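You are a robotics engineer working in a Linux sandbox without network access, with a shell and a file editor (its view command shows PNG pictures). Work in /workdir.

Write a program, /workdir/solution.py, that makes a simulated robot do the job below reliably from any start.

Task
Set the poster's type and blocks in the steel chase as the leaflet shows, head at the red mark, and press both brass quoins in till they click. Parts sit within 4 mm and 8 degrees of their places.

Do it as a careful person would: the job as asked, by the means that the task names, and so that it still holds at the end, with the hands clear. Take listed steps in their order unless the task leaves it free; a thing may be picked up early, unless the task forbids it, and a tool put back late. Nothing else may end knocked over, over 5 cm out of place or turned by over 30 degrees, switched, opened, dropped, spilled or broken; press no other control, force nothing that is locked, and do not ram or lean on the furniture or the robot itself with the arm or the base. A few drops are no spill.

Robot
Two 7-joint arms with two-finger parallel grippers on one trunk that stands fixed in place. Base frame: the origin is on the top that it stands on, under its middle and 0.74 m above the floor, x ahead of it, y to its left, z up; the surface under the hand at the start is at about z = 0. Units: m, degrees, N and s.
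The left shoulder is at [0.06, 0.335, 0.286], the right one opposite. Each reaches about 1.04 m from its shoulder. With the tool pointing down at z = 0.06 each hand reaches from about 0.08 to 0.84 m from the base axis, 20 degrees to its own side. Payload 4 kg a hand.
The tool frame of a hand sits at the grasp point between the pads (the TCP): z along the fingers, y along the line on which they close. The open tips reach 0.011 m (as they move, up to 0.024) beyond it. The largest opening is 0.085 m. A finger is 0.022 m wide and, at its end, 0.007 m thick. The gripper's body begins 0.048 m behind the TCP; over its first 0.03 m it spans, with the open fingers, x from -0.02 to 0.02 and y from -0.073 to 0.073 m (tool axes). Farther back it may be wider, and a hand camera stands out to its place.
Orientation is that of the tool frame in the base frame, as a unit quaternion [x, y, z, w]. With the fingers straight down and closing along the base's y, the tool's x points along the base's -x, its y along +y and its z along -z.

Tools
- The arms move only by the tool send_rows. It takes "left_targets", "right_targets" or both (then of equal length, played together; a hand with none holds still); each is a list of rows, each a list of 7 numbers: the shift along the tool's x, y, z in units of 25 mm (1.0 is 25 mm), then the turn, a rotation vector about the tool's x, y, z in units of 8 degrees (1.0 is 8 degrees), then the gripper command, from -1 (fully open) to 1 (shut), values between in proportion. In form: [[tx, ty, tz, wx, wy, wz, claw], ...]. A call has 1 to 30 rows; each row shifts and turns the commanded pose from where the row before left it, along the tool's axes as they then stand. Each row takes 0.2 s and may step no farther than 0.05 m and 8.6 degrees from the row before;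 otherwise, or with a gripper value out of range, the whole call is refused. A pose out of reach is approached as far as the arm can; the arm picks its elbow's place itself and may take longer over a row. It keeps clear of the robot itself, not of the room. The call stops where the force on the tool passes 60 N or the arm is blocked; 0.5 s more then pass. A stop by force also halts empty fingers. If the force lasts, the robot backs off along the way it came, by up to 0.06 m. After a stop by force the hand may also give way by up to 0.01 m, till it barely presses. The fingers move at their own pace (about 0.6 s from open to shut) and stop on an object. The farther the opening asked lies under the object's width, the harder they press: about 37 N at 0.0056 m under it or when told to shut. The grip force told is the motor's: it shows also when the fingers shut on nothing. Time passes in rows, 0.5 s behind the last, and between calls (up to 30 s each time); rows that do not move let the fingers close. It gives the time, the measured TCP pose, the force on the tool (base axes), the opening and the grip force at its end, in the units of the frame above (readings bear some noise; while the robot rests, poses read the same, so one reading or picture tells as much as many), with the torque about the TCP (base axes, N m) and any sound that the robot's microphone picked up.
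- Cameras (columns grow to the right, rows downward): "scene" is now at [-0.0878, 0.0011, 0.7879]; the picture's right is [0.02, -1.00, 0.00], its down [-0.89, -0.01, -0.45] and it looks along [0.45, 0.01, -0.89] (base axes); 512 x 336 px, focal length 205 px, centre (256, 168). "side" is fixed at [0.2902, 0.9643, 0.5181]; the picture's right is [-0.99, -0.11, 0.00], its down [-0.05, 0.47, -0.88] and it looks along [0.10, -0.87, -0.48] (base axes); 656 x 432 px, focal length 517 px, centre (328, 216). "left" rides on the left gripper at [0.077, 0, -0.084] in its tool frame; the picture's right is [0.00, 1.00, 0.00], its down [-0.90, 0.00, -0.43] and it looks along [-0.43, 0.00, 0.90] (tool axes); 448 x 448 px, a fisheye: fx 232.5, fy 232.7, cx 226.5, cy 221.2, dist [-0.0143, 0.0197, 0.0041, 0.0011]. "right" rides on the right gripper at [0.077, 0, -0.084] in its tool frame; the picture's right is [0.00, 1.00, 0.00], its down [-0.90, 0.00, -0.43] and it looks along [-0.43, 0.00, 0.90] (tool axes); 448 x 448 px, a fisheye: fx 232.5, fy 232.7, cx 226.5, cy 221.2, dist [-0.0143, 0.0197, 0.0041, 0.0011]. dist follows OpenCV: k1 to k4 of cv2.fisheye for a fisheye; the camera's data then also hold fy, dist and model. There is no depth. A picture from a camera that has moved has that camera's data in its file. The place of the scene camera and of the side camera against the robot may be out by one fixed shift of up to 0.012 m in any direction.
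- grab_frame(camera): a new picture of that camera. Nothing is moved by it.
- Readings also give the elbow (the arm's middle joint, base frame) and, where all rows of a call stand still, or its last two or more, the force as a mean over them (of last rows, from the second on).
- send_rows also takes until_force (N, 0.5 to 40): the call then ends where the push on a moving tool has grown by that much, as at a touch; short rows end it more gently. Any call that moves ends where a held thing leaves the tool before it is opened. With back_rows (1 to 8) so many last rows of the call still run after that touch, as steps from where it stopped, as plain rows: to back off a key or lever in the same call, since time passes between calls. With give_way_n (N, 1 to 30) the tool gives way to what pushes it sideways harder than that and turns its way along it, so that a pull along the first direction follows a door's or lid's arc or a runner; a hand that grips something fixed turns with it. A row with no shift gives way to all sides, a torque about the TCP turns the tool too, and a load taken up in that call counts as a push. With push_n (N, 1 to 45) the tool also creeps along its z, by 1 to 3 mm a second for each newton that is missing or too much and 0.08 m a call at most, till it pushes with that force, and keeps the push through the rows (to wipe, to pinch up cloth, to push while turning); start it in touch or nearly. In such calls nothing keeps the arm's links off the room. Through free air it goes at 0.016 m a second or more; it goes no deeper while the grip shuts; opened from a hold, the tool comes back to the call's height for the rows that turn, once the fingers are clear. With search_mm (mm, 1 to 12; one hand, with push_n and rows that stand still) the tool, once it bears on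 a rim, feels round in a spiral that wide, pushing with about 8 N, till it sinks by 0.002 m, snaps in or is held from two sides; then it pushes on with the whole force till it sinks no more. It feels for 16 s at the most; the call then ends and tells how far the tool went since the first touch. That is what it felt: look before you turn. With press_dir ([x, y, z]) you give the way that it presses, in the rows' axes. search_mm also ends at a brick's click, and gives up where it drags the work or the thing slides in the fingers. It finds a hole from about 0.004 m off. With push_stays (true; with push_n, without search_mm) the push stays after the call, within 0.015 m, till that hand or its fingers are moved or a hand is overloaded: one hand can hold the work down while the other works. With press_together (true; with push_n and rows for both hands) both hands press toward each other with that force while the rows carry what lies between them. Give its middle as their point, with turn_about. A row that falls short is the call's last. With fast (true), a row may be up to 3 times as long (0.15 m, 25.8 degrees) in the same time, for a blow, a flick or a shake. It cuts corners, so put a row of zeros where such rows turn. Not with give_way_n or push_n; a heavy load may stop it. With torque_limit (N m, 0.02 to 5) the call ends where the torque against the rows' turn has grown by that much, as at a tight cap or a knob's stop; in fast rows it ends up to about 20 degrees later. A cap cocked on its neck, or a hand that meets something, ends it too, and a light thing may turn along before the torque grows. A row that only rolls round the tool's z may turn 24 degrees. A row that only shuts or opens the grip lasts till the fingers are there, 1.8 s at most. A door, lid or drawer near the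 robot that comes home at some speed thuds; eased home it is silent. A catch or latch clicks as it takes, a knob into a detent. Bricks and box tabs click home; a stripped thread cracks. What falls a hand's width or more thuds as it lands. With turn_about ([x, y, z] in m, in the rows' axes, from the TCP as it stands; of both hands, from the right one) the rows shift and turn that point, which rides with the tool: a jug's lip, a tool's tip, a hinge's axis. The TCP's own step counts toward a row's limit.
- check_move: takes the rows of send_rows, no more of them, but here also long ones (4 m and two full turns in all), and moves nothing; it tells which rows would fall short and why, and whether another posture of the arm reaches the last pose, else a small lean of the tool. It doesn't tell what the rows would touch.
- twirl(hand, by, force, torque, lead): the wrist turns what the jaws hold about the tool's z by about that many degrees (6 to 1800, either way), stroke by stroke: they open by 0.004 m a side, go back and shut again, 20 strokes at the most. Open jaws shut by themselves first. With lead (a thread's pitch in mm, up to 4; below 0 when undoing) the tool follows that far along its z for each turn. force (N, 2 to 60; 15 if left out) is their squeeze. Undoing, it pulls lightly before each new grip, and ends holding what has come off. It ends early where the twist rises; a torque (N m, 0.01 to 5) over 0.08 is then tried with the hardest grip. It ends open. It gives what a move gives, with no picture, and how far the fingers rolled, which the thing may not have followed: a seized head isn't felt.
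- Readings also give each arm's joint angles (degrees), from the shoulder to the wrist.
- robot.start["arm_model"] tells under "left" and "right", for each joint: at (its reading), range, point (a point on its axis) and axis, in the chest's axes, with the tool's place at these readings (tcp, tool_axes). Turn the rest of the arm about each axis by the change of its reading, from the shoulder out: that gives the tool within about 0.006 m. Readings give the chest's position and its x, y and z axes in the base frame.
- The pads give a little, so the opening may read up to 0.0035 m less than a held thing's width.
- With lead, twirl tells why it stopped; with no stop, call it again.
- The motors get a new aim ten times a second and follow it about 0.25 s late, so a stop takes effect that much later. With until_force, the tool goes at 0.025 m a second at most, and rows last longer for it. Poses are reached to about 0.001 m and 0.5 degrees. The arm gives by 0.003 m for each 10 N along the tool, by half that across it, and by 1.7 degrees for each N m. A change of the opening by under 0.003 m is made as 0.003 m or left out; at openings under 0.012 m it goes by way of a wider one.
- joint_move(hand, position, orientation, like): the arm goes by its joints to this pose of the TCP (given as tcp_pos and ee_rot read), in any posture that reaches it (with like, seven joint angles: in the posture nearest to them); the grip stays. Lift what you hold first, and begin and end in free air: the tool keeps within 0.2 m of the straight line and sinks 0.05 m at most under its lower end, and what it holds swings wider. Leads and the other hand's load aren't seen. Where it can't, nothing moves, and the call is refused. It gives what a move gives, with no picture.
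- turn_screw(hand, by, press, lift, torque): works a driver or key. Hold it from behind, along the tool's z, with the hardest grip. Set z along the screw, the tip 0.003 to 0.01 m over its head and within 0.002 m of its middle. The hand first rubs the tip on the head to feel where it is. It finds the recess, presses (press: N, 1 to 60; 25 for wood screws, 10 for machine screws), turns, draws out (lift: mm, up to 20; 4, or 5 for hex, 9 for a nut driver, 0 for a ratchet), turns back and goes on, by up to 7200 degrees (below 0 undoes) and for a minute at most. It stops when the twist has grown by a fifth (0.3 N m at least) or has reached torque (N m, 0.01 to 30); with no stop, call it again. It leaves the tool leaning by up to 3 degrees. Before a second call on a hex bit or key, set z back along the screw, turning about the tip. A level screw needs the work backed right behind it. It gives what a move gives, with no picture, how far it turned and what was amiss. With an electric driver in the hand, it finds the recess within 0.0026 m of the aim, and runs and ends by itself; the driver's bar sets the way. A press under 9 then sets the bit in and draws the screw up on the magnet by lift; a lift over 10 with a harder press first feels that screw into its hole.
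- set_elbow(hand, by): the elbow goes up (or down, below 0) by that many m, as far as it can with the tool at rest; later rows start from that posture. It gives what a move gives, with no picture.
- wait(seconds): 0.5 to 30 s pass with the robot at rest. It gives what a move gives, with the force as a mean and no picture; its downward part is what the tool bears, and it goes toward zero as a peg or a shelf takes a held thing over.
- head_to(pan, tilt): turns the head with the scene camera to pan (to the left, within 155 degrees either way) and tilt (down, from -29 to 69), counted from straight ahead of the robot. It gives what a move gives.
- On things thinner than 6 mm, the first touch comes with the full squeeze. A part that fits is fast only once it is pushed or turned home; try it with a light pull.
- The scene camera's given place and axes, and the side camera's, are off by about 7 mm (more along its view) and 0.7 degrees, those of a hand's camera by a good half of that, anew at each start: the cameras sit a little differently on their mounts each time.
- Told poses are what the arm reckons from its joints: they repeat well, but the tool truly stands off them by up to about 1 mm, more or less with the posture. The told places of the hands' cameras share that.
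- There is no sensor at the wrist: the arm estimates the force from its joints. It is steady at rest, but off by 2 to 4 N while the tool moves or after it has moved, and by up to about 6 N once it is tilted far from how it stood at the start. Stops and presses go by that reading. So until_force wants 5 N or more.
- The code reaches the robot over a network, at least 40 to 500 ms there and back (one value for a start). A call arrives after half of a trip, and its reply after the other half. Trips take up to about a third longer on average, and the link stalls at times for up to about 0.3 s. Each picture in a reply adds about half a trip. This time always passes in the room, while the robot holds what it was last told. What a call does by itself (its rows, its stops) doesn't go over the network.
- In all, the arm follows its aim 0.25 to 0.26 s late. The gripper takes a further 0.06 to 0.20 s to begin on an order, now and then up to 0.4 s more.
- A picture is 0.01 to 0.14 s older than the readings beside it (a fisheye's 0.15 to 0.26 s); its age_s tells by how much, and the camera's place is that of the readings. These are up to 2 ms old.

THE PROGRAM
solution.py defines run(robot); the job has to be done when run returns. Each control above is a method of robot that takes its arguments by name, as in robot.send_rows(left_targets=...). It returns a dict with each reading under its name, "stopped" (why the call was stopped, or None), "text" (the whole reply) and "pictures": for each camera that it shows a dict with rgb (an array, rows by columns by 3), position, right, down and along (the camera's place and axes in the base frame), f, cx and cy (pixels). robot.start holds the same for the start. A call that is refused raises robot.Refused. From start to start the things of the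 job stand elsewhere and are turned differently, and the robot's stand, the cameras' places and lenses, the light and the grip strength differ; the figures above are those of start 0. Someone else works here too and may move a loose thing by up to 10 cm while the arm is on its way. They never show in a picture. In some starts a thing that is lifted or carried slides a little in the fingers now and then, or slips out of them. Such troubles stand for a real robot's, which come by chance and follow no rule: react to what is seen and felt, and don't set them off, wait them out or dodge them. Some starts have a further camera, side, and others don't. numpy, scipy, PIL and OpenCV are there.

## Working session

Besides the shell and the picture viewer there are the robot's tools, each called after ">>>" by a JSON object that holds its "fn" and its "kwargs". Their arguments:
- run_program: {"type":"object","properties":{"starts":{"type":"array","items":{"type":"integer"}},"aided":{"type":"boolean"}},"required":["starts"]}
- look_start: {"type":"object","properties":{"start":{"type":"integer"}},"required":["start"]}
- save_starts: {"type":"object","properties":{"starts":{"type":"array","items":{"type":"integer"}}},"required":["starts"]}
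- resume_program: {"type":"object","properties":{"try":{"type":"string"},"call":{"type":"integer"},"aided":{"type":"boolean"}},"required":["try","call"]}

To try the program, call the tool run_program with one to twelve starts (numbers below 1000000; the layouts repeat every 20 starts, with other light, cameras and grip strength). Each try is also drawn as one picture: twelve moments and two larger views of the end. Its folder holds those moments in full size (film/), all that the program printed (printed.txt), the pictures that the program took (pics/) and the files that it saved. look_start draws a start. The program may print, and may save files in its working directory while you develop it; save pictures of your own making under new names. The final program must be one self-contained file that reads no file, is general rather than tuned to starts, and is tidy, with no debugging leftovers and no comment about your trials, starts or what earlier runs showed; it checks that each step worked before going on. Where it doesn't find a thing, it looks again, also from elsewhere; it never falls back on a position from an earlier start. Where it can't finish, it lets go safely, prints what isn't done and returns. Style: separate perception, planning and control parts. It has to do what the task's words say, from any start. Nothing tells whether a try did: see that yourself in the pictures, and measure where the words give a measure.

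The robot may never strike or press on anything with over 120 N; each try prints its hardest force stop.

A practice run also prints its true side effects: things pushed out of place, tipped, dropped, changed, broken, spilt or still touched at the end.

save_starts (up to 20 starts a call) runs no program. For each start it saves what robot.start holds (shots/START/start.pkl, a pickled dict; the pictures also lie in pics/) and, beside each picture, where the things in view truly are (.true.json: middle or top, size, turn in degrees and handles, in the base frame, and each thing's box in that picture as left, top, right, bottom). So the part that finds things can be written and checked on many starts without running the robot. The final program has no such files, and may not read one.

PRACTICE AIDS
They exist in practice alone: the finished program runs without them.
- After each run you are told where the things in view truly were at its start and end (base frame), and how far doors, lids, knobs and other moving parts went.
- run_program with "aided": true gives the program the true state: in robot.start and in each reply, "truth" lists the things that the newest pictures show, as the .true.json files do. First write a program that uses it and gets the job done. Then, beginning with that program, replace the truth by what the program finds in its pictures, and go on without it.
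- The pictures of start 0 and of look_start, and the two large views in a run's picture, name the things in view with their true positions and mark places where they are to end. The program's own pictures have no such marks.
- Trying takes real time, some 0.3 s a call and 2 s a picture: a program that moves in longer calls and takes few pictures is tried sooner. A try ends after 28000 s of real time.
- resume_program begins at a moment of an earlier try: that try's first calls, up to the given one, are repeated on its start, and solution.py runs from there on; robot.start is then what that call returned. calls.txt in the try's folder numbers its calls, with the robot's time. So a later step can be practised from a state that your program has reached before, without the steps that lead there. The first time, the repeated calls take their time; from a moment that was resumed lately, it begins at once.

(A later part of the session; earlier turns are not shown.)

```bash
cd /workdir && cat src/a_head.py src/b_things.py src/c_view.py
```

```text
"""Sets the poster forme in the steel chase and locks it with the two quoins.

Lengths are in millimetres and angles in degrees; a pose is a 4 x 4 matrix in the base frame.
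The file has four parts: what the things look like, perception, planning and control.
"""
import functools
import itertools
import math
from collections import Counter, namedtuple

import cv2
import numpy as np
from scipy import ndimage
from scipy.spatial.transform import Rotation

X, Y, Z = np.eye(3)


def pose(rotation=np.eye(3), place=(0, 0, 0)):
    result = np.eye(4)
    result[:3, :3], result[:3, 3] = rotation, place
    return result


def shift(x=0.0, y=0.0, z=0.0):
    return pose(place=(x, y, z))


def turn(vector):
    """The pose that turns by a rotation vector."""
    return pose(cv2.Rodrigues(np.radians(np.asarray(vector, float)))[0])


def inverse(frame):
    return pose(frame[:3, :3].T, -frame[:3, :3].T @ frame[:3, 3])


def apply(frame, points):
    return np.asarray(points) @ frame[:3, :3].T + frame[:3, 3]


def rotation_vector(frame):
    return Rotation.from_matrix(frame[:3, :3]).as_rotvec(degrees=True)


def nudged(frame, step):
    """The pose shifted along and turned about its own axes by a vector of six."""
    return frame @ shift(*step[:3]) @ turn(step[3:])


def offset(frame, other):
    """The vector of six that nudges one pose onto the other."""
    between = inverse(frame) @ other
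    return np.concatenate([between[:3, 3], rotation_vector(between)])


def apart(frame, other):
    """Distance and angle between two poses."""
    step = offset(frame, other)
    return np.linalg.norm(step[:3]), np.linalg.norm(step[3:])


def level_distance(point, other):
    return np.linalg.norm((point - other)[..., :2], axis=-1)


def unit(vectors):
    return vectors / (np.linalg.norm(vectors, axis=-1, keepdims=True) + 1e-12)


def heading(vector):
    return math.degrees(math.atan2(vector[1], vector[0]))


def wrapped(angle):
    return (angle + 180) % 360 - 180


def swing(start, end):
    """The rotation vector of the shortest turn from one direction to another."""
    normal = np.cross(start, end)
    return unit(normal) * math.degrees(math.atan2(np.linalg.norm(normal), start @ end))


class Boxes(namedtuple("Boxes", "frames halves")):
    """A body made of boxes: the pose of each one's middle and its half sizes."""

    @staticmethod
    def spanning(*spans):
        spans = np.array(spans, float)
        return Boxes(np.array([shift(*middle) for middle in spans.mean(2)]), np.ptp(spans, axis=2) / 2)

    @staticmethod
    def joined(bodies):
        return Boxes(*(np.concatenate(arrays) for arrays in zip(*bodies)))

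    def at(self, frame):
        return Boxes(frame @ self.frames, self.halves)

    def only(self, chosen):
        return Boxes(self.frames[chosen], self.halves[chosen])

    def points(self, count=2):
        """A lattice of points in each box; two a side gives the corners."""
        lattice = np.array(list(itertools.product(np.linspace(-1, 1, count), repeat=3)))
        turned = (lattice * self.halves[:, None]) @ self.frames[:, :3, :3].transpose(0, 2, 1)
        return turned + self.frames[:, None, :3, 3]

    def hide(self, points, eye, grown=-0.2):
        """For each point, whether a box lies between it and the eye."""
        start = (points - self.frames[:, None, :3, 3]) @ self.frames[:, :3, :3]
        way = (eye - points) @ self.frames[:, :3, :3] + 1e-9
        half = self.halves[:, None] + grown
        near, far = (-half - start) / way, (half - start) / way
        enter, leave = np.minimum(near, far).max(2), np.maximum(near, far).min(2)
        return (np.maximum(enter, 0) < np.minimum(leave, 1)).any(0)

    def gap(self, other, enough=40.0):
        """The least gap to another body along separating axes, up to `enough`; negative on overlap."""
        between = other.frames[None, :, :3, 3] - self.frames[:, None, :3, 3]
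        extents = [np.einsum("nij,nj->ni", np.abs(body.frames[:, :3, :3]), body.halves) for body in (self, other)]
        i, j = np.nonzero((np.abs(between) - extents[0][:, None] - extents[1]).max(2) < enough)
        mine, theirs = self.frames[i, :3, :3].transpose(0, 2, 1), other.frames[j, :3, :3].transpose(0, 2, 1)
        crossed = np.cross(mine[:, :, None], theirs[:, None]).reshape(-1, 9, 3)
        axes = np.concatenate([mine, theirs, unit(crossed + 1e-6)], axis=1).transpose(0, 2, 1)
        reach = self.halves[i, None] @ np.abs(mine @ axes) + other.halves[j, None] @ np.abs(theirs @ axes)
        return (np.abs(between[i, j, None] @ axes) - reach).max(axis=(1, 2)).min(initial=enough)


# ======================================================================================
# The things: their shapes, and the forme that the leaflet shows
# ======================================================================================

TABLE, PALE, BROWN, INK, BLUE, GREEN, BRASS = range(7)

# Points along edges. An outer edge shows where either of its two faces does, any other where
# both do. `dark` points to the darker side where that is known, and is zero elsewhere.
Edges = namedtuple("Edges", "points along face other_face outer dark")


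def edge(start, end, spacing, face, other_face, outer=False, dark=(0, 0, 0)):
    start, end = np.array(start, float), np.array(end, float)
    count = max(1, round(np.linalg.norm(end - start) / spacing))
    return [(start + (end - start) * (i + 0.5) / count, unit(end - start), face, other_face, outer, dark)
            for i in range(count)]


def box_edges(span, spacing):
    samples = []
    for axis, first, second in itertools.product(range(3), (0, 1), (0, 1)):
        a, b = (axis + 1) % 3, (axis + 2) % 3
        ends = np.zeros((2, 3))
        ends[:, axis], ends[:, a], ends[:, b] = span[axis], span[a][first], span[b][second]
        samples += edge(*ends, spacing, np.eye(3)[a] * (2 * first - 1), np.eye(3)[b] * (2 * second - 1), True)
    return samples


def outline_edges(outline, foot, top, spacing, darker=1):
    """The edges of a flat or raised figure that lies to the left of its outline."""
    samples = []
    for start, end in zip(outline, outline[1:] + outline[:1]):
        inward = np.cross(Z, unit(np.subtract((*end, 0), (*start, 0))))
        for height, wall in [(top, Z)] if top == foot else [(top, inward), (foot, -inward)]:
            samples += edge((*start, height), (*end, height), spacing, Z, wall, dark=darker * inward)
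    return samples


def bundled(samples):
    return Edges(*(np.array(column) for column in zip(*samples)))


def rectangle(left, right, low, high):
    return [(left, low), (right, low), (right, high), (left, high)]


def arc(x, y, radius, start, end):
    angles = np.radians(np.linspace(start, end, 9 if radius > 5 else 5))
    return [(x + radius * math.cos(angle), y + radius * math.sin(angle)) for angle in angles]


def half_turned(outline):
    return outline + [(-x, -y) for x, y in outline]


class Shape:
    """A kind of part. Its frame is in the middle of its body: x along the line, y to the head, z up."""

    def __init__(self, name, size, top, sides, figure=(), relief=0.0, knob=None, reversible=False):
        self.name, self.top, self.sides, self.reversible = name, top, sides, reversible
        self.figure, self.relief = figure, relief
        self.half = np.array(size) / 2
        width, length, height = self.half
        self.spans = [((-width, width), (-length, length), (-height, height))]
        if knob:
            self.spans.append(((-knob[0] / 2, knob[0] / 2), (-knob[1] / 2, knob[1] / 2), (height, height + knob[2])))
        self.solid = self.bulk = Boxes.spanning(*self.spans)
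        if relief:
            raised = ((2 - width, width - 2), (3 - length, length - 3), (height, height + relief))
            self.bulk = Boxes.spanning(*self.spans, raised)
        blank = np.ones((401, 401), np.uint8)
        if figure:
            cv2.fillPoly(blank, [np.round(np.array(line) * 5 + 200).astype(np.int32) for line in figure], 0)
        self.ink_distances = cv2.distanceTransform(blank, cv2.DIST_L2, 3) / 5
        self.is_stick, self.is_quoin = top == PALE, top == BRASS
        ways = (90,) if reversible else (90, -90)
        lengthwise, crosswise = (X, Y) if width > length else (Y, X)
        self.postures = [[np.eye(4)], [], []] if self.is_stick else [
            [np.eye(4)], [turn(way * lengthwise) for way in ways], [turn(way * crosswise) for way in ways + (180,)]]

    @functools.lru_cache(maxsize=None)
    def surface(self):
        """Points spread over the faces, with their normals, materials and shares of the area."""
        samples = []
        for span, axis, side in itertools.product(self.spans, range(3), (0, 1)):
            on_top = (axis, side) == (2, 1)
            spacing = 3.3 if on_top and self.figure else 7.0
            ticks = [np.linspace(low, high, 2 * round((high - low) / spacing) + 1)[1::2] for low, high in span]
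            ticks[axis] = [span[axis][side]]
            for point in np.array(list(itertools.product(*ticks))):
                raised = on_top and self.relief > 0 and self.inked(point)
                samples.append((point + raised * self.relief * Z, np.eye(3)[axis] * (2 * side - 1),
                                INK if raised else self.top if on_top else self.sides, spacing ** 2))
        return tuple(np.array(column) for column in zip(*samples))

    def inked(self, points, margin=0.0):
        cells = np.clip(np.round(points[..., :2] * 5 + 200), 0, 400).astype(int)
        return self.ink_distances[cells[..., 1], cells[..., 0]] <= margin

    @functools.lru_cache(maxsize=None)
    def edges(self, spacing=1.6):
        width, length, height = self.half
        samples = [sample for span in self.spans for sample in box_edges(span, spacing)]
        if self.relief:
            for outline in self.figure:
                samples += outline_edges(outline, height, height + self.relief, spacing)
        elif self.figure:
            border = rectangle(3.2 - width, width - 3.2, 3.2 - length, length - 3.2)
            samples += outline_edges(border[::-1], height - 0.8, height, spacing)
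        return bundled(samples)

    def hides(self, points, eye):
        hidden = self.solid.hide(points, eye)
        if self.relief and eye[2] > self.half[2] + self.relief:
            blur = ~self.inked(points, 1.0) * np.linalg.norm(eye) / 110
            for level in self.half[2] + self.relief * np.array([0.5, 0.99]):
                share = (level - points[:, 2]) / (eye[2] - points[:, 2])
                hidden |= (share > 0) & self.inked(points + share[:, None] * (eye - points), blur)
        return hidden


class Chase:
    """The steel frame. Its own frame is in the middle of its floor, y toward the red mark."""

    inner = np.array([80.25, 98.2])
    outer = np.array([92.3, 110.2])
    foot, rim = -4.5, 11.5
    head_mark = (-22.2, 22.2, 100.4, 110.2)
    quoin_marks = [(-66.2, -17.9, -106.6, -102.4), (17.9, 66.2, -106.6, -102.4)]

    def __init__(self):
        (x, y), (far_x, far_y), height = self.inner, self.outer, (self.foot, self.rim)
        self.solid = self.bulk = Boxes.spanning(
            ((-far_x, -x), (-far_y, far_y), height), ((x, far_x), (-far_y, far_y), height),
            ((-far_x, far_x), (-far_y, -y), height), ((-far_x, far_x), (y, far_y), height),
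            ((-far_x, far_x), (-far_y, far_y), (self.foot, 0)))

    @functools.lru_cache(maxsize=None)
    def edges(self, spacing=3.0):
        (x, y), (far_x, far_y) = self.inner, self.outer
        samples = outline_edges(rectangle(-far_x, far_x, -far_y, far_y), self.rim, self.rim, spacing, 0)
        samples += outline_edges(rectangle(-x, x, -y, y), self.rim, self.rim, spacing, 0)
        samples += outline_edges(rectangle(-x, x, -y, y), 0, 0, spacing, -1)
        for mark in [self.head_mark] + self.quoin_marks:
            samples += outline_edges(rectangle(*mark), self.rim + 0.1, self.rim + 0.1, spacing, 0)
        return bundled(samples)

    def hides(self, points, eye):
        return self.solid.hide(points, eye)


class OpenPads:
    """The outline of the two open finger pads in the tool's frame, as the hand's camera sees it."""

    @staticmethod
    def edges():
        samples = []
        for side in (-1, 1):
            inside, outside = 42.66 * side, 49.07 * side
            samples += edge((-10.9, inside, -20), (-10.9, inside, 6), 1, X, X, dark=X)
            samples += edge((-6, inside, 11.05), (6, inside, 11.05), 1, X, X, dark=-Z)
            samples += edge((11, inside + side, 7.6), (11, outside - side, 7.6), 0.5, X, X, dark=-Z)
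            samples += edge((11, outside, 0), (11, outside, 6), 1, X, X, dark=-side * Y)
        return bundled(samples)

    @staticmethod
    def hides(points, _eye):
        return np.zeros(len(points), bool)


def wood_type(name, width, *figure, reversible=False):
    return Shape(name, (width, 40, 20), BROWN, BROWN, figure, relief=3.0, reversible=reversible)


CHASE = Chase()
T = wood_type("letter T", 33.6, [(-3.75, -17), (3.75, -17), (3.75, 10), (14.6, 10), (14.6, 17), (-14.6, 17),
                                 (-14.6, 10), (-3.75, 10)])
N = wood_type("letter N", 38.9, half_turned([(-17.3, -17), (-9.7, -17), (9.8, 5.9), (9.8, -17), (17.3, -17)]),
              reversible=True)
I = wood_type("letter I", 18.8, half_turned([(-7.2, -17), (7.2, -17), (7.2, -10.7), (3.75, -10.7), (3.75, 10.7),
                                             (7.2, 10.7)]), reversible=True)
R = wood_type("letter R", 35.2, [(-15.3, -17), (-7.2, -17), (2.8, -5), (8, -5), (8, -17), (15.4, -17), (15.4, 17)]
              + arc(-3.3, 6, 11.1, 90, 254), [(8, 10), (8, 2)] + arc(-3.3, 6, 4.1, 270, 90))
P = wood_type("letter P", 32.0, [(6.4, -5), (6.4, -17), (13.9, -17), (13.9, 17)] + arc(-2.3, 6, 11.1, 90, 270),
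              [(6.4, 10), (6.4, 2)] + arc(-2.3, 6, 4.1, 270, 90))
E = wood_type("letter E", 26.4, [(-11.1, -17), (11.1, -17), (11.1, 17), (-11.1, 17), (-11.1, 10), (3.6, 10),
                                 (3.6, 3.3), (-8, 3.3), (-8, -3.3), (3.6, -3.3), (3.6, -10), (-11.1, -10)])
L = wood_type("letter L", 24.9, [(-10.3, -17), (10.3, -17), (10.3, 17), (2.8, 17), (2.8, -10), (-10.3, -10)])
A = wood_type("letter A", 36.0, [(-15.7, -17), (-8.2, -17), (-6, -10.2), (6, -10.2), (8.2, -17), (15.7, -17),
                                 (4.7, 17), (-4.7, 17)], [(-3.9, -3.7), (0, 8.4), (3.9, -3.7)])
S = wood_type("letter S", 27.8, half_turned([(11.6, -17), (11.6, -10)] + arc(-1.2, -6.75, 3.35, 270, 90)
                                            + arc(1.2, 6.75, 10.35, -90, 90)), reversible=True)
STAR = wood_type("star ornament", 21.2, half_turned([(0, -14), (2.4, -3.3), (8.8, 0), (2.4, 3.3)]), reversible=True)
FISH = Shape("fish block", (72, 54, 23), BLUE, BROWN,
             [[(-29, 0), (-22, -6.8), (-14, -11), (-4, -11.9), (2.3, -17), (2, -10), (17, -1.3), (29, -11), (25, 0),
               (29, 11), (17, 1.3), (4.5, 8.9), (1.9, 18.8), (-7.5, 11.9), (-14, 11), (-22, 6.8)]])
FERN = Shape("fern block", (72, 54, 23), GREEN, BROWN,
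             [[(-24, -7.5), (-14, -12), (-8, -9.5), (-1, -4), (8, 1), (28, 6.3), (19, 11.5), (4, 14), (-10, 12),
               (-21, 8), (-26.5, 3)]])
LONG_STICK = Shape("long stick", (159, 14, 14), PALE, PALE, reversible=True)
SHORT_STICK = Shape("short stick", (14.6, 54, 14), PALE, PALE, reversible=True)
QUOIN = Shape("quoin", (48, 17.7, 14), BRASS, BRASS, knob=(27.3, 10, 11), reversible=True)

# The leaflet's steps from the head down, each line from left to right as seen from the foot.
LEAFLET = [[T, N, I, R, P], [LONG_STICK], [FISH, SHORT_STICK, FERN], [LONG_STICK],
           [STAR, E, L, A, S, STAR], [LONG_STICK], [QUOIN, QUOIN]]
BOARD_TOP = 6.0


# ======================================================================================
# The hand's shape
# ======================================================================================

WIDE_OPEN = 85.0
CAMERA_PLACE = np.array([77.0, 0.0, -84.0])
PAD_HALF_WIDTH, PAD_THICKNESS = 11.0, 7.0


def tip_reach(opening):
    """How far the finger tips stand beyond the tool's origin."""
    return math.sqrt(57.5 ** 2 - (opening / 2 - 5.7) ** 2) - 33.0


@functools.lru_cache(maxsize=200)
def hand_body(opening):
    """The hand in the tool's frame: five boxes for each finger, the palm, then what lies behind it."""
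    tip, inside = tip_reach(opening), opening / 2
    knuckle = max((58 - inside) / math.sin(math.radians(27)), 40)
    finger = Boxes.joined([
        Boxes.spanning(((-PAD_HALF_WIDTH, PAD_HALF_WIDTH), (inside, inside + PAD_THICKNESS), (tip - 38, tip)),
                       ((-8, 8), (inside + 1, inside + 14), (tip - 40, tip - 6)),
                       ((-19.5, 19.5), (inside, inside + 29), (-90, tip - 38))),
        Boxes.spanning(((-10, 10), (-8, 0), (-34, 0)), ((-19.5, 19.5), (-25, 0), (-knuckle, -34))).at(
            shift(0, inside + 14, tip - 9.5) @ turn(27 * X))])
    return Boxes.joined([finger, finger.at(turn(180 * Z)), Boxes.spanning(
        ((-20, 20), (-60, 60), (-106, -55)), ((-38, 38), (-38, 38), (-265, -104)), ((-56, -30), (-18, 18), (-124, -85)),
        ((36, 101), (-15, 15), (-132, -83)), ((30, 82), (-48, 48), (-174, -140)), ((-48, 48), (-48, 48), (-360, -265)))])


# ======================================================================================
# Perception
# ======================================================================================


class Camera:
    """What is learnt about one camera: how it truly sits on its mount, and how it renders the board's wood."""

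    def __init__(self):
        self.error = np.eye(4)
        self.wood = None


class View:
    """One picture, with the place it was taken from and the pixels that the robot does not cover."""

    def __init__(self, picture, camera, limbs, tool=None, opening=WIDE_OPEN):
        axes = Rotation.from_matrix(np.column_stack([picture[key] for key in ("right", "down", "along")]))
        self.told = pose(axes.as_matrix(), 1000 * np.array(picture["position"]))
        self.camera, self.tool = camera, tool
        self.image = np.asarray(picture["rgb"], np.float32)
        self.focal = np.array([picture["f"], picture.get("fy", picture["f"])], np.float32)
        self.centre = np.array([picture["cx"], picture["cy"]], np.float32)
        self.fisheye = [float(k) for k in picture["dist"]] if picture.get("model") == "fisheye" else None
        self.open = self._open_pixels(limbs, opening)

    @property
    def frame(self):
        return self.told @ self.camera.error

    @property
    def eye(self):
        return self.frame[:3, 3]

    def lens(self, x, y, z):
        """Column and row of points given in the camera's own axes."""
        if self.fisheye:
            radius = np.sqrt(x * x + y * y) + 1e-6
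            angle = np.arctan2(radius, z)
            square, (k1, k2, k3, k4) = angle * angle, self.fisheye
            scale = angle * (1 + square * (k1 + square * (k2 + square * (k3 + square * k4)))) / radius
        else:
            scale = 1 / np.maximum(z, 1)
        return self.centre[0] + self.focal[0] * x * scale, self.centre[1] + self.focal[1] * y * scale

    def project(self, points):
        return np.stack(self.lens(*np.moveaxis(apply(inverse(self.frame), points), -1, 0)), axis=-1)

    def sample(self, pixels, image=None):
        """Interpolated values at a two-dimensional array of pixel positions."""
        return cv2.remap(self.image if image is None else image, pixels.astype(np.float32), None,
                         cv2.INTER_CUBIC, borderMode=cv2.BORDER_REPLICATE)

    def shows(self, pixels):
        cells = np.clip(np.round(pixels), 0, np.array(self.open.shape[::-1]) - 1).astype(int)
        return self.open[cells[..., 1], cells[..., 0]]

    def _open_pixels(self, limbs, opening):
        rows, columns = self.image.shape[:2]
        covered = np.full((rows, columns), 1 if self.fisheye else 0, np.uint8)
        cv2.circle(covered, (columns // 2, rows // 2), int(0.56 * columns), 0, -1)
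        cv2.rectangle(covered, (0, 0), (columns - 1, rows - 1), 1, 3)
        for start, end, radius in limbs:
            for point in np.linspace(start, end, 25):
                way = point - self.eye
                if way @ self.frame[:3, 2] > max(radius, 0.3 * np.linalg.norm(way)):
                    across = unit(np.cross(way, X))
                    ring = [point + apply(turn(unit(way) * angle), radius * across) for angle in range(0, 360, 45)]
                    cv2.fillConvexPoly(covered, self.project(ring).astype(np.int32), 1)
        if self.tool is not None:
            for box in hand_body(round(opening)).only(slice(11)).at(self.tool).points(3):
                cv2.fillConvexPoly(covered, cv2.convexHull(self.project(box).astype(np.int32)), 1)
        return cv2.dilate(covered, np.ones((5, 5), np.uint8)) == 0


# ---- Fitting a shape's edges to pictures ----

# For each edge point in sight: how far off the nearest edge in the picture is (pixels), how clear
# that edge is (0 to 1), and how its place changes as the point moves (pixels a millimetre).
Matches = namedtuple("Matches", "points miss weight slope")


def edges_in_sight(shape, frame, view, others):
    edges, eye = shape.edges(), apply(inverse(frame), view.eye)
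    toward = unit(eye - edges.points)
    facing = np.stack([(toward * edges.face).sum(1), (toward * edges.other_face).sum(1)])
    most, least = facing.max(0), facing.min(0)
    chosen = np.where(edges.outer, (most > 0.15) & ((least < 0) | (least > 0.12)), (least > 0) & (most > 0.15))
    chosen &= ~shape.hides(edges.points, eye) & (np.abs((toward * edges.along).sum(1)) < 0.97)
    points = apply(frame, edges.points)
    chosen &= view.shows(view.project(points))
    if others is not None and chosen.any():
        chosen[chosen] = ~others.hide(points[chosen] + 2 * unit(view.eye - points[chosen]), view.eye, 0.5)
    return points[chosen], edges.along[chosen] @ frame[:3, :3].T, edges.dark[chosen] @ frame[:3, :3].T


def match_edges(shape, frame, view, reach, others=None):
    points, along, dark = edges_in_sight(shape, frame, view, others)
    if not len(points):
        return Matches(points, np.zeros(0), np.zeros(0), points)
    pixels = view.project(points)
    change = view.project(points[:, None] + 0.5 * np.eye(3)) - view.project(points[:, None] - 0.5 * np.eye(3))
    tangent = unit(np.einsum("ni,nij->nj", along, change))
    normal = tangent[:, ::-1] * (-1, 1)
    slope = np.einsum("nij,nj->ni", change, normal)
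    steps = np.arange(-reach - 1, reach + 1.01, 0.25)
    line = pixels[:, None] + steps[:, None] * normal[:, None]
    profile = sum(view.sample(line + side * tangent[:, None]) for side in (-1.2, 0, 1.2)) / 3
    rise = (profile[:, 4:] - profile[:, :-4]) / (profile.mean(axis=(1, 2), keepdims=True) + 25)
    strength = np.linalg.norm(rise, axis=2)
    before, here, after = strength[:, :-2], strength[:, 1:-1], strength[:, 2:]
    right_way = rise[:, 1:-1, 0] * (slope * dark).sum(1)[:, None] <= 0
    steps = steps[3:-3]
    appeal = ((here >= before) & (here > after) & right_way) * here * np.exp(-1.4 * (steps / reach) ** 2)
    best = np.arange(len(points)), appeal.argmax(1)
    bend = np.minimum(before[best] - 2 * here[best] + after[best], -1e-9)
    miss = steps[best[1]] + np.clip(0.125 * (before[best] - after[best]) / bend, -0.25, 0.25)
    return Matches(points, miss, (appeal[best] > 0) * np.clip((here[best] - 0.035) / 0.1, 0, 1), slope)


def leverage(matches, frame):
    """How the matched edges move in the picture when they are nudged in the given frame."""
    slope, arm = matches.slope @ frame[:3, :3], apply(inverse(frame), matches.points)
    return np.hstack([slope, np.radians(np.cross(arm, slope))])


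def robust_step(rows, matches, drift, slack, scale):
    """The step that best closes the misses, held back by how far the unknowns may drift."""
    rows = np.vstack(rows)
    miss, weight = (np.concatenate([getattr(each, key) for each in matches]) for key in ("miss", "weight"))
    stiffness, step = 1 / np.square(slack), np.zeros(len(drift))
    for _ in range(5):
        weighted = rows.T * (weight / (1 + ((miss - rows @ step) / scale) ** 2))
        step = np.linalg.solve(weighted @ rows + np.diag(stiffness), weighted @ miss - stiffness * drift)
    return step


def fit_edges(shape, guess, views, slack, others=None, reaches=(4, 3, 2, 1.5)):
    """The pose near the guess at which the shape's edges lie on those in the pictures."""
    frame = guess
    for reach in reaches:
        matches = [match_edges(shape, frame, view, reach, others) for view in views]
        rows = [leverage(each, frame) for each in matches]
        frame = nudged(frame, robust_step(rows, matches, offset(guess, frame), slack, reach / 3))
    return frame


def edge_support(shape, frame, views, others=None):
    """The share of the shape's edge points in sight that the pictures bear out, and their number."""
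    matches = [match_edges(shape, frame, view, 2, others) for view in views]
    found = np.concatenate([(np.abs(each.miss) < 0.9) * np.minimum(4 * each.weight, 1) for each in matches])
    return (found.mean() if len(found) else 0.0), len(found)


# ---- Finding the chase, and learning the cameras from it ----


def table_grid(cell, height):
    """Points over the table top: rows run along x and columns along y."""
    x, y = np.meshgrid(np.arange(0, 760, cell), np.arange(-800, 800, cell), indexing="ij")
    return np.stack([x, y, np.full(x.shape, height)], axis=-1).astype(float)


def chase_looks(image):
    """Brightness and two hues, which tell wood, steel and the red mark apart in any light."""
    red, green, blue = np.moveaxis(np.log(np.maximum(image, 0) + 12), -1, 0)
    return np.stack([0.3 * green, 1.5 * (red - green), 1.5 * (green - blue)], axis=-1).astype(np.float32)


def spot_chase(view):
    """The chase's rough pose anywhere in the view and how like it the picture is there (up to 1)."""
    cell, span = 4, 39
    grid = table_grid(cell, BOARD_TOP - CHASE.foot + CHASE.rim)
    plan = chase_looks(view.sample(view.project(grid), cv2.GaussianBlur(view.image, (0, 0), 0.6)))
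    drawing = np.full((8 * span + 1, 8 * span + 1, 3), (190, 155, 105), np.float32)
    (x, y), (far_x, far_y) = CHASE.inner, CHASE.outer
    patches = [((-far_x, far_x, -far_y, far_y), (65, 62, 62)), ((-x, x, -y, y), (140, 133, 128)),
               (CHASE.head_mark, (200, 65, 55))] + [(mark, (190, 150, 70)) for mark in CHASE.quoin_marks]
    for patch, colour in patches:
        left, right, low, high = np.round(np.array(patch) + cell * span).astype(int)
        drawing[left:right, low:high] = colour
    drawing, best = chase_looks(cv2.GaussianBlur(drawing, (0, 0), 2.5)), (-1, None)
    for yaw in range(0, 360, 5):
        warp = cv2.getRotationMatrix2D((cell * span, cell * span), yaw, 1) / cell
        template = cv2.warpAffine(drawing, warp, (2 * span + 1,) * 2, borderMode=cv2.BORDER_REPLICATE)[5:-5, 5:-5]
        _, likeness, _, (column, row) = cv2.minMaxLoc(cv2.matchTemplate(plan, template, cv2.TM_CCOEFF_NORMED))
        if likeness > best[0]:
            best = likeness, shift(*grid[row + span - 5, column + span - 5] - CHASE.rim * Z) @ turn(yaw * Z)
    return best[1], best[0]


def wood_colour(views, chase):
    """The colour of the board round the chase."""
    x, y = CHASE.outer + 22
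    ring = apply(chase, bundled(outline_edges(rectangle(-x, x, -y, y), CHASE.foot, CHASE.foot, 4)).points)
    seen = [view.sample(view.project(ring[None]))[0][view.shows(view.project(ring))] for view in views]
    logs = np.log(np.maximum(np.concatenate(seen), 1))
    level = logs.mean(1, keepdims=True)
    unclipped = logs[:, 0] <= max(math.log(215), np.percentile(logs[:, 0], 15))
    return np.exp(np.median((logs - level)[unclipped], axis=0) + np.median(level)).astype(np.float32)


def calibrate(camera, views, chase):
    """Finds how a hand camera sits from its pictures of the chase and of its own open fingers.

    Returns the chase's pose."""
    pads, first = OpenPads(), views[0]
    blend = View.__new__(View)
    blend.__dict__.update(first.__dict__, image=sum(view.image for view in views) / len(views),
                          open=np.ones_like(first.open))

    def pad_match(place):
        camera.error = shift(*place)
        matches = match_edges(pads, first.tool, blend, 4)
        return (matches.weight * np.exp(-(matches.miss / 3) ** 2)).sum()

    sideways = np.arange(-6, 6.1, 1.5)
    camera.error = shift(*max(itertools.product(sideways, sideways, np.arange(-15, 15.1, 3)), key=pad_match))
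    slack = np.array([3, 3, 6, 0.5, 0.5, 0.5, 30, 30, 0.5, 0.1, 0.1, 10])

    def adjust(frame, pictures, reaches):
        level = frame
        for reach in reaches:
            matches = [match_edges(pads, first.tool, blend, reach)]
            rows = [np.hstack([-leverage(matches[0], blend.frame), np.zeros((len(matches[0].miss), 6))])]
            for view in pictures:
                found = match_edges(CHASE, frame, view, reach)
                matches.append(found._replace(weight=0.2 * found.weight))
                rows.append(np.hstack([-leverage(found, view.frame), leverage(found, frame)]))
            drift = np.concatenate([offset(np.eye(4), camera.error), offset(level, frame)])
            step = robust_step(rows, matches, drift, slack, reach / 3)
            camera.error, frame = nudged(camera.error, step[:6]), nudged(frame, step[6:])
        return frame

    adjust(chase, [], (4, 3, 2))
    return adjust(snap_chase(chase, first), views, (4, 4, 3, 3, 2, 2, 2))


def snap_chase(guess, view, others=None):
    """The chase's exact pose from a guess that may be a finger's breadth out."""
    slack = (20, 20, 0.1, 0.02, 0.02, 10)
    fits = [fit_edges(CHASE, guess @ shift(x, y), [view], slack, others, (8, 6, 4, 2))
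            for x, y in itertools.product((-16, -8, 0, 8, 16), repeat=2)]
    return max(fits, key=lambda frame: edge_support(CHASE, frame, [view], others)[0])
```

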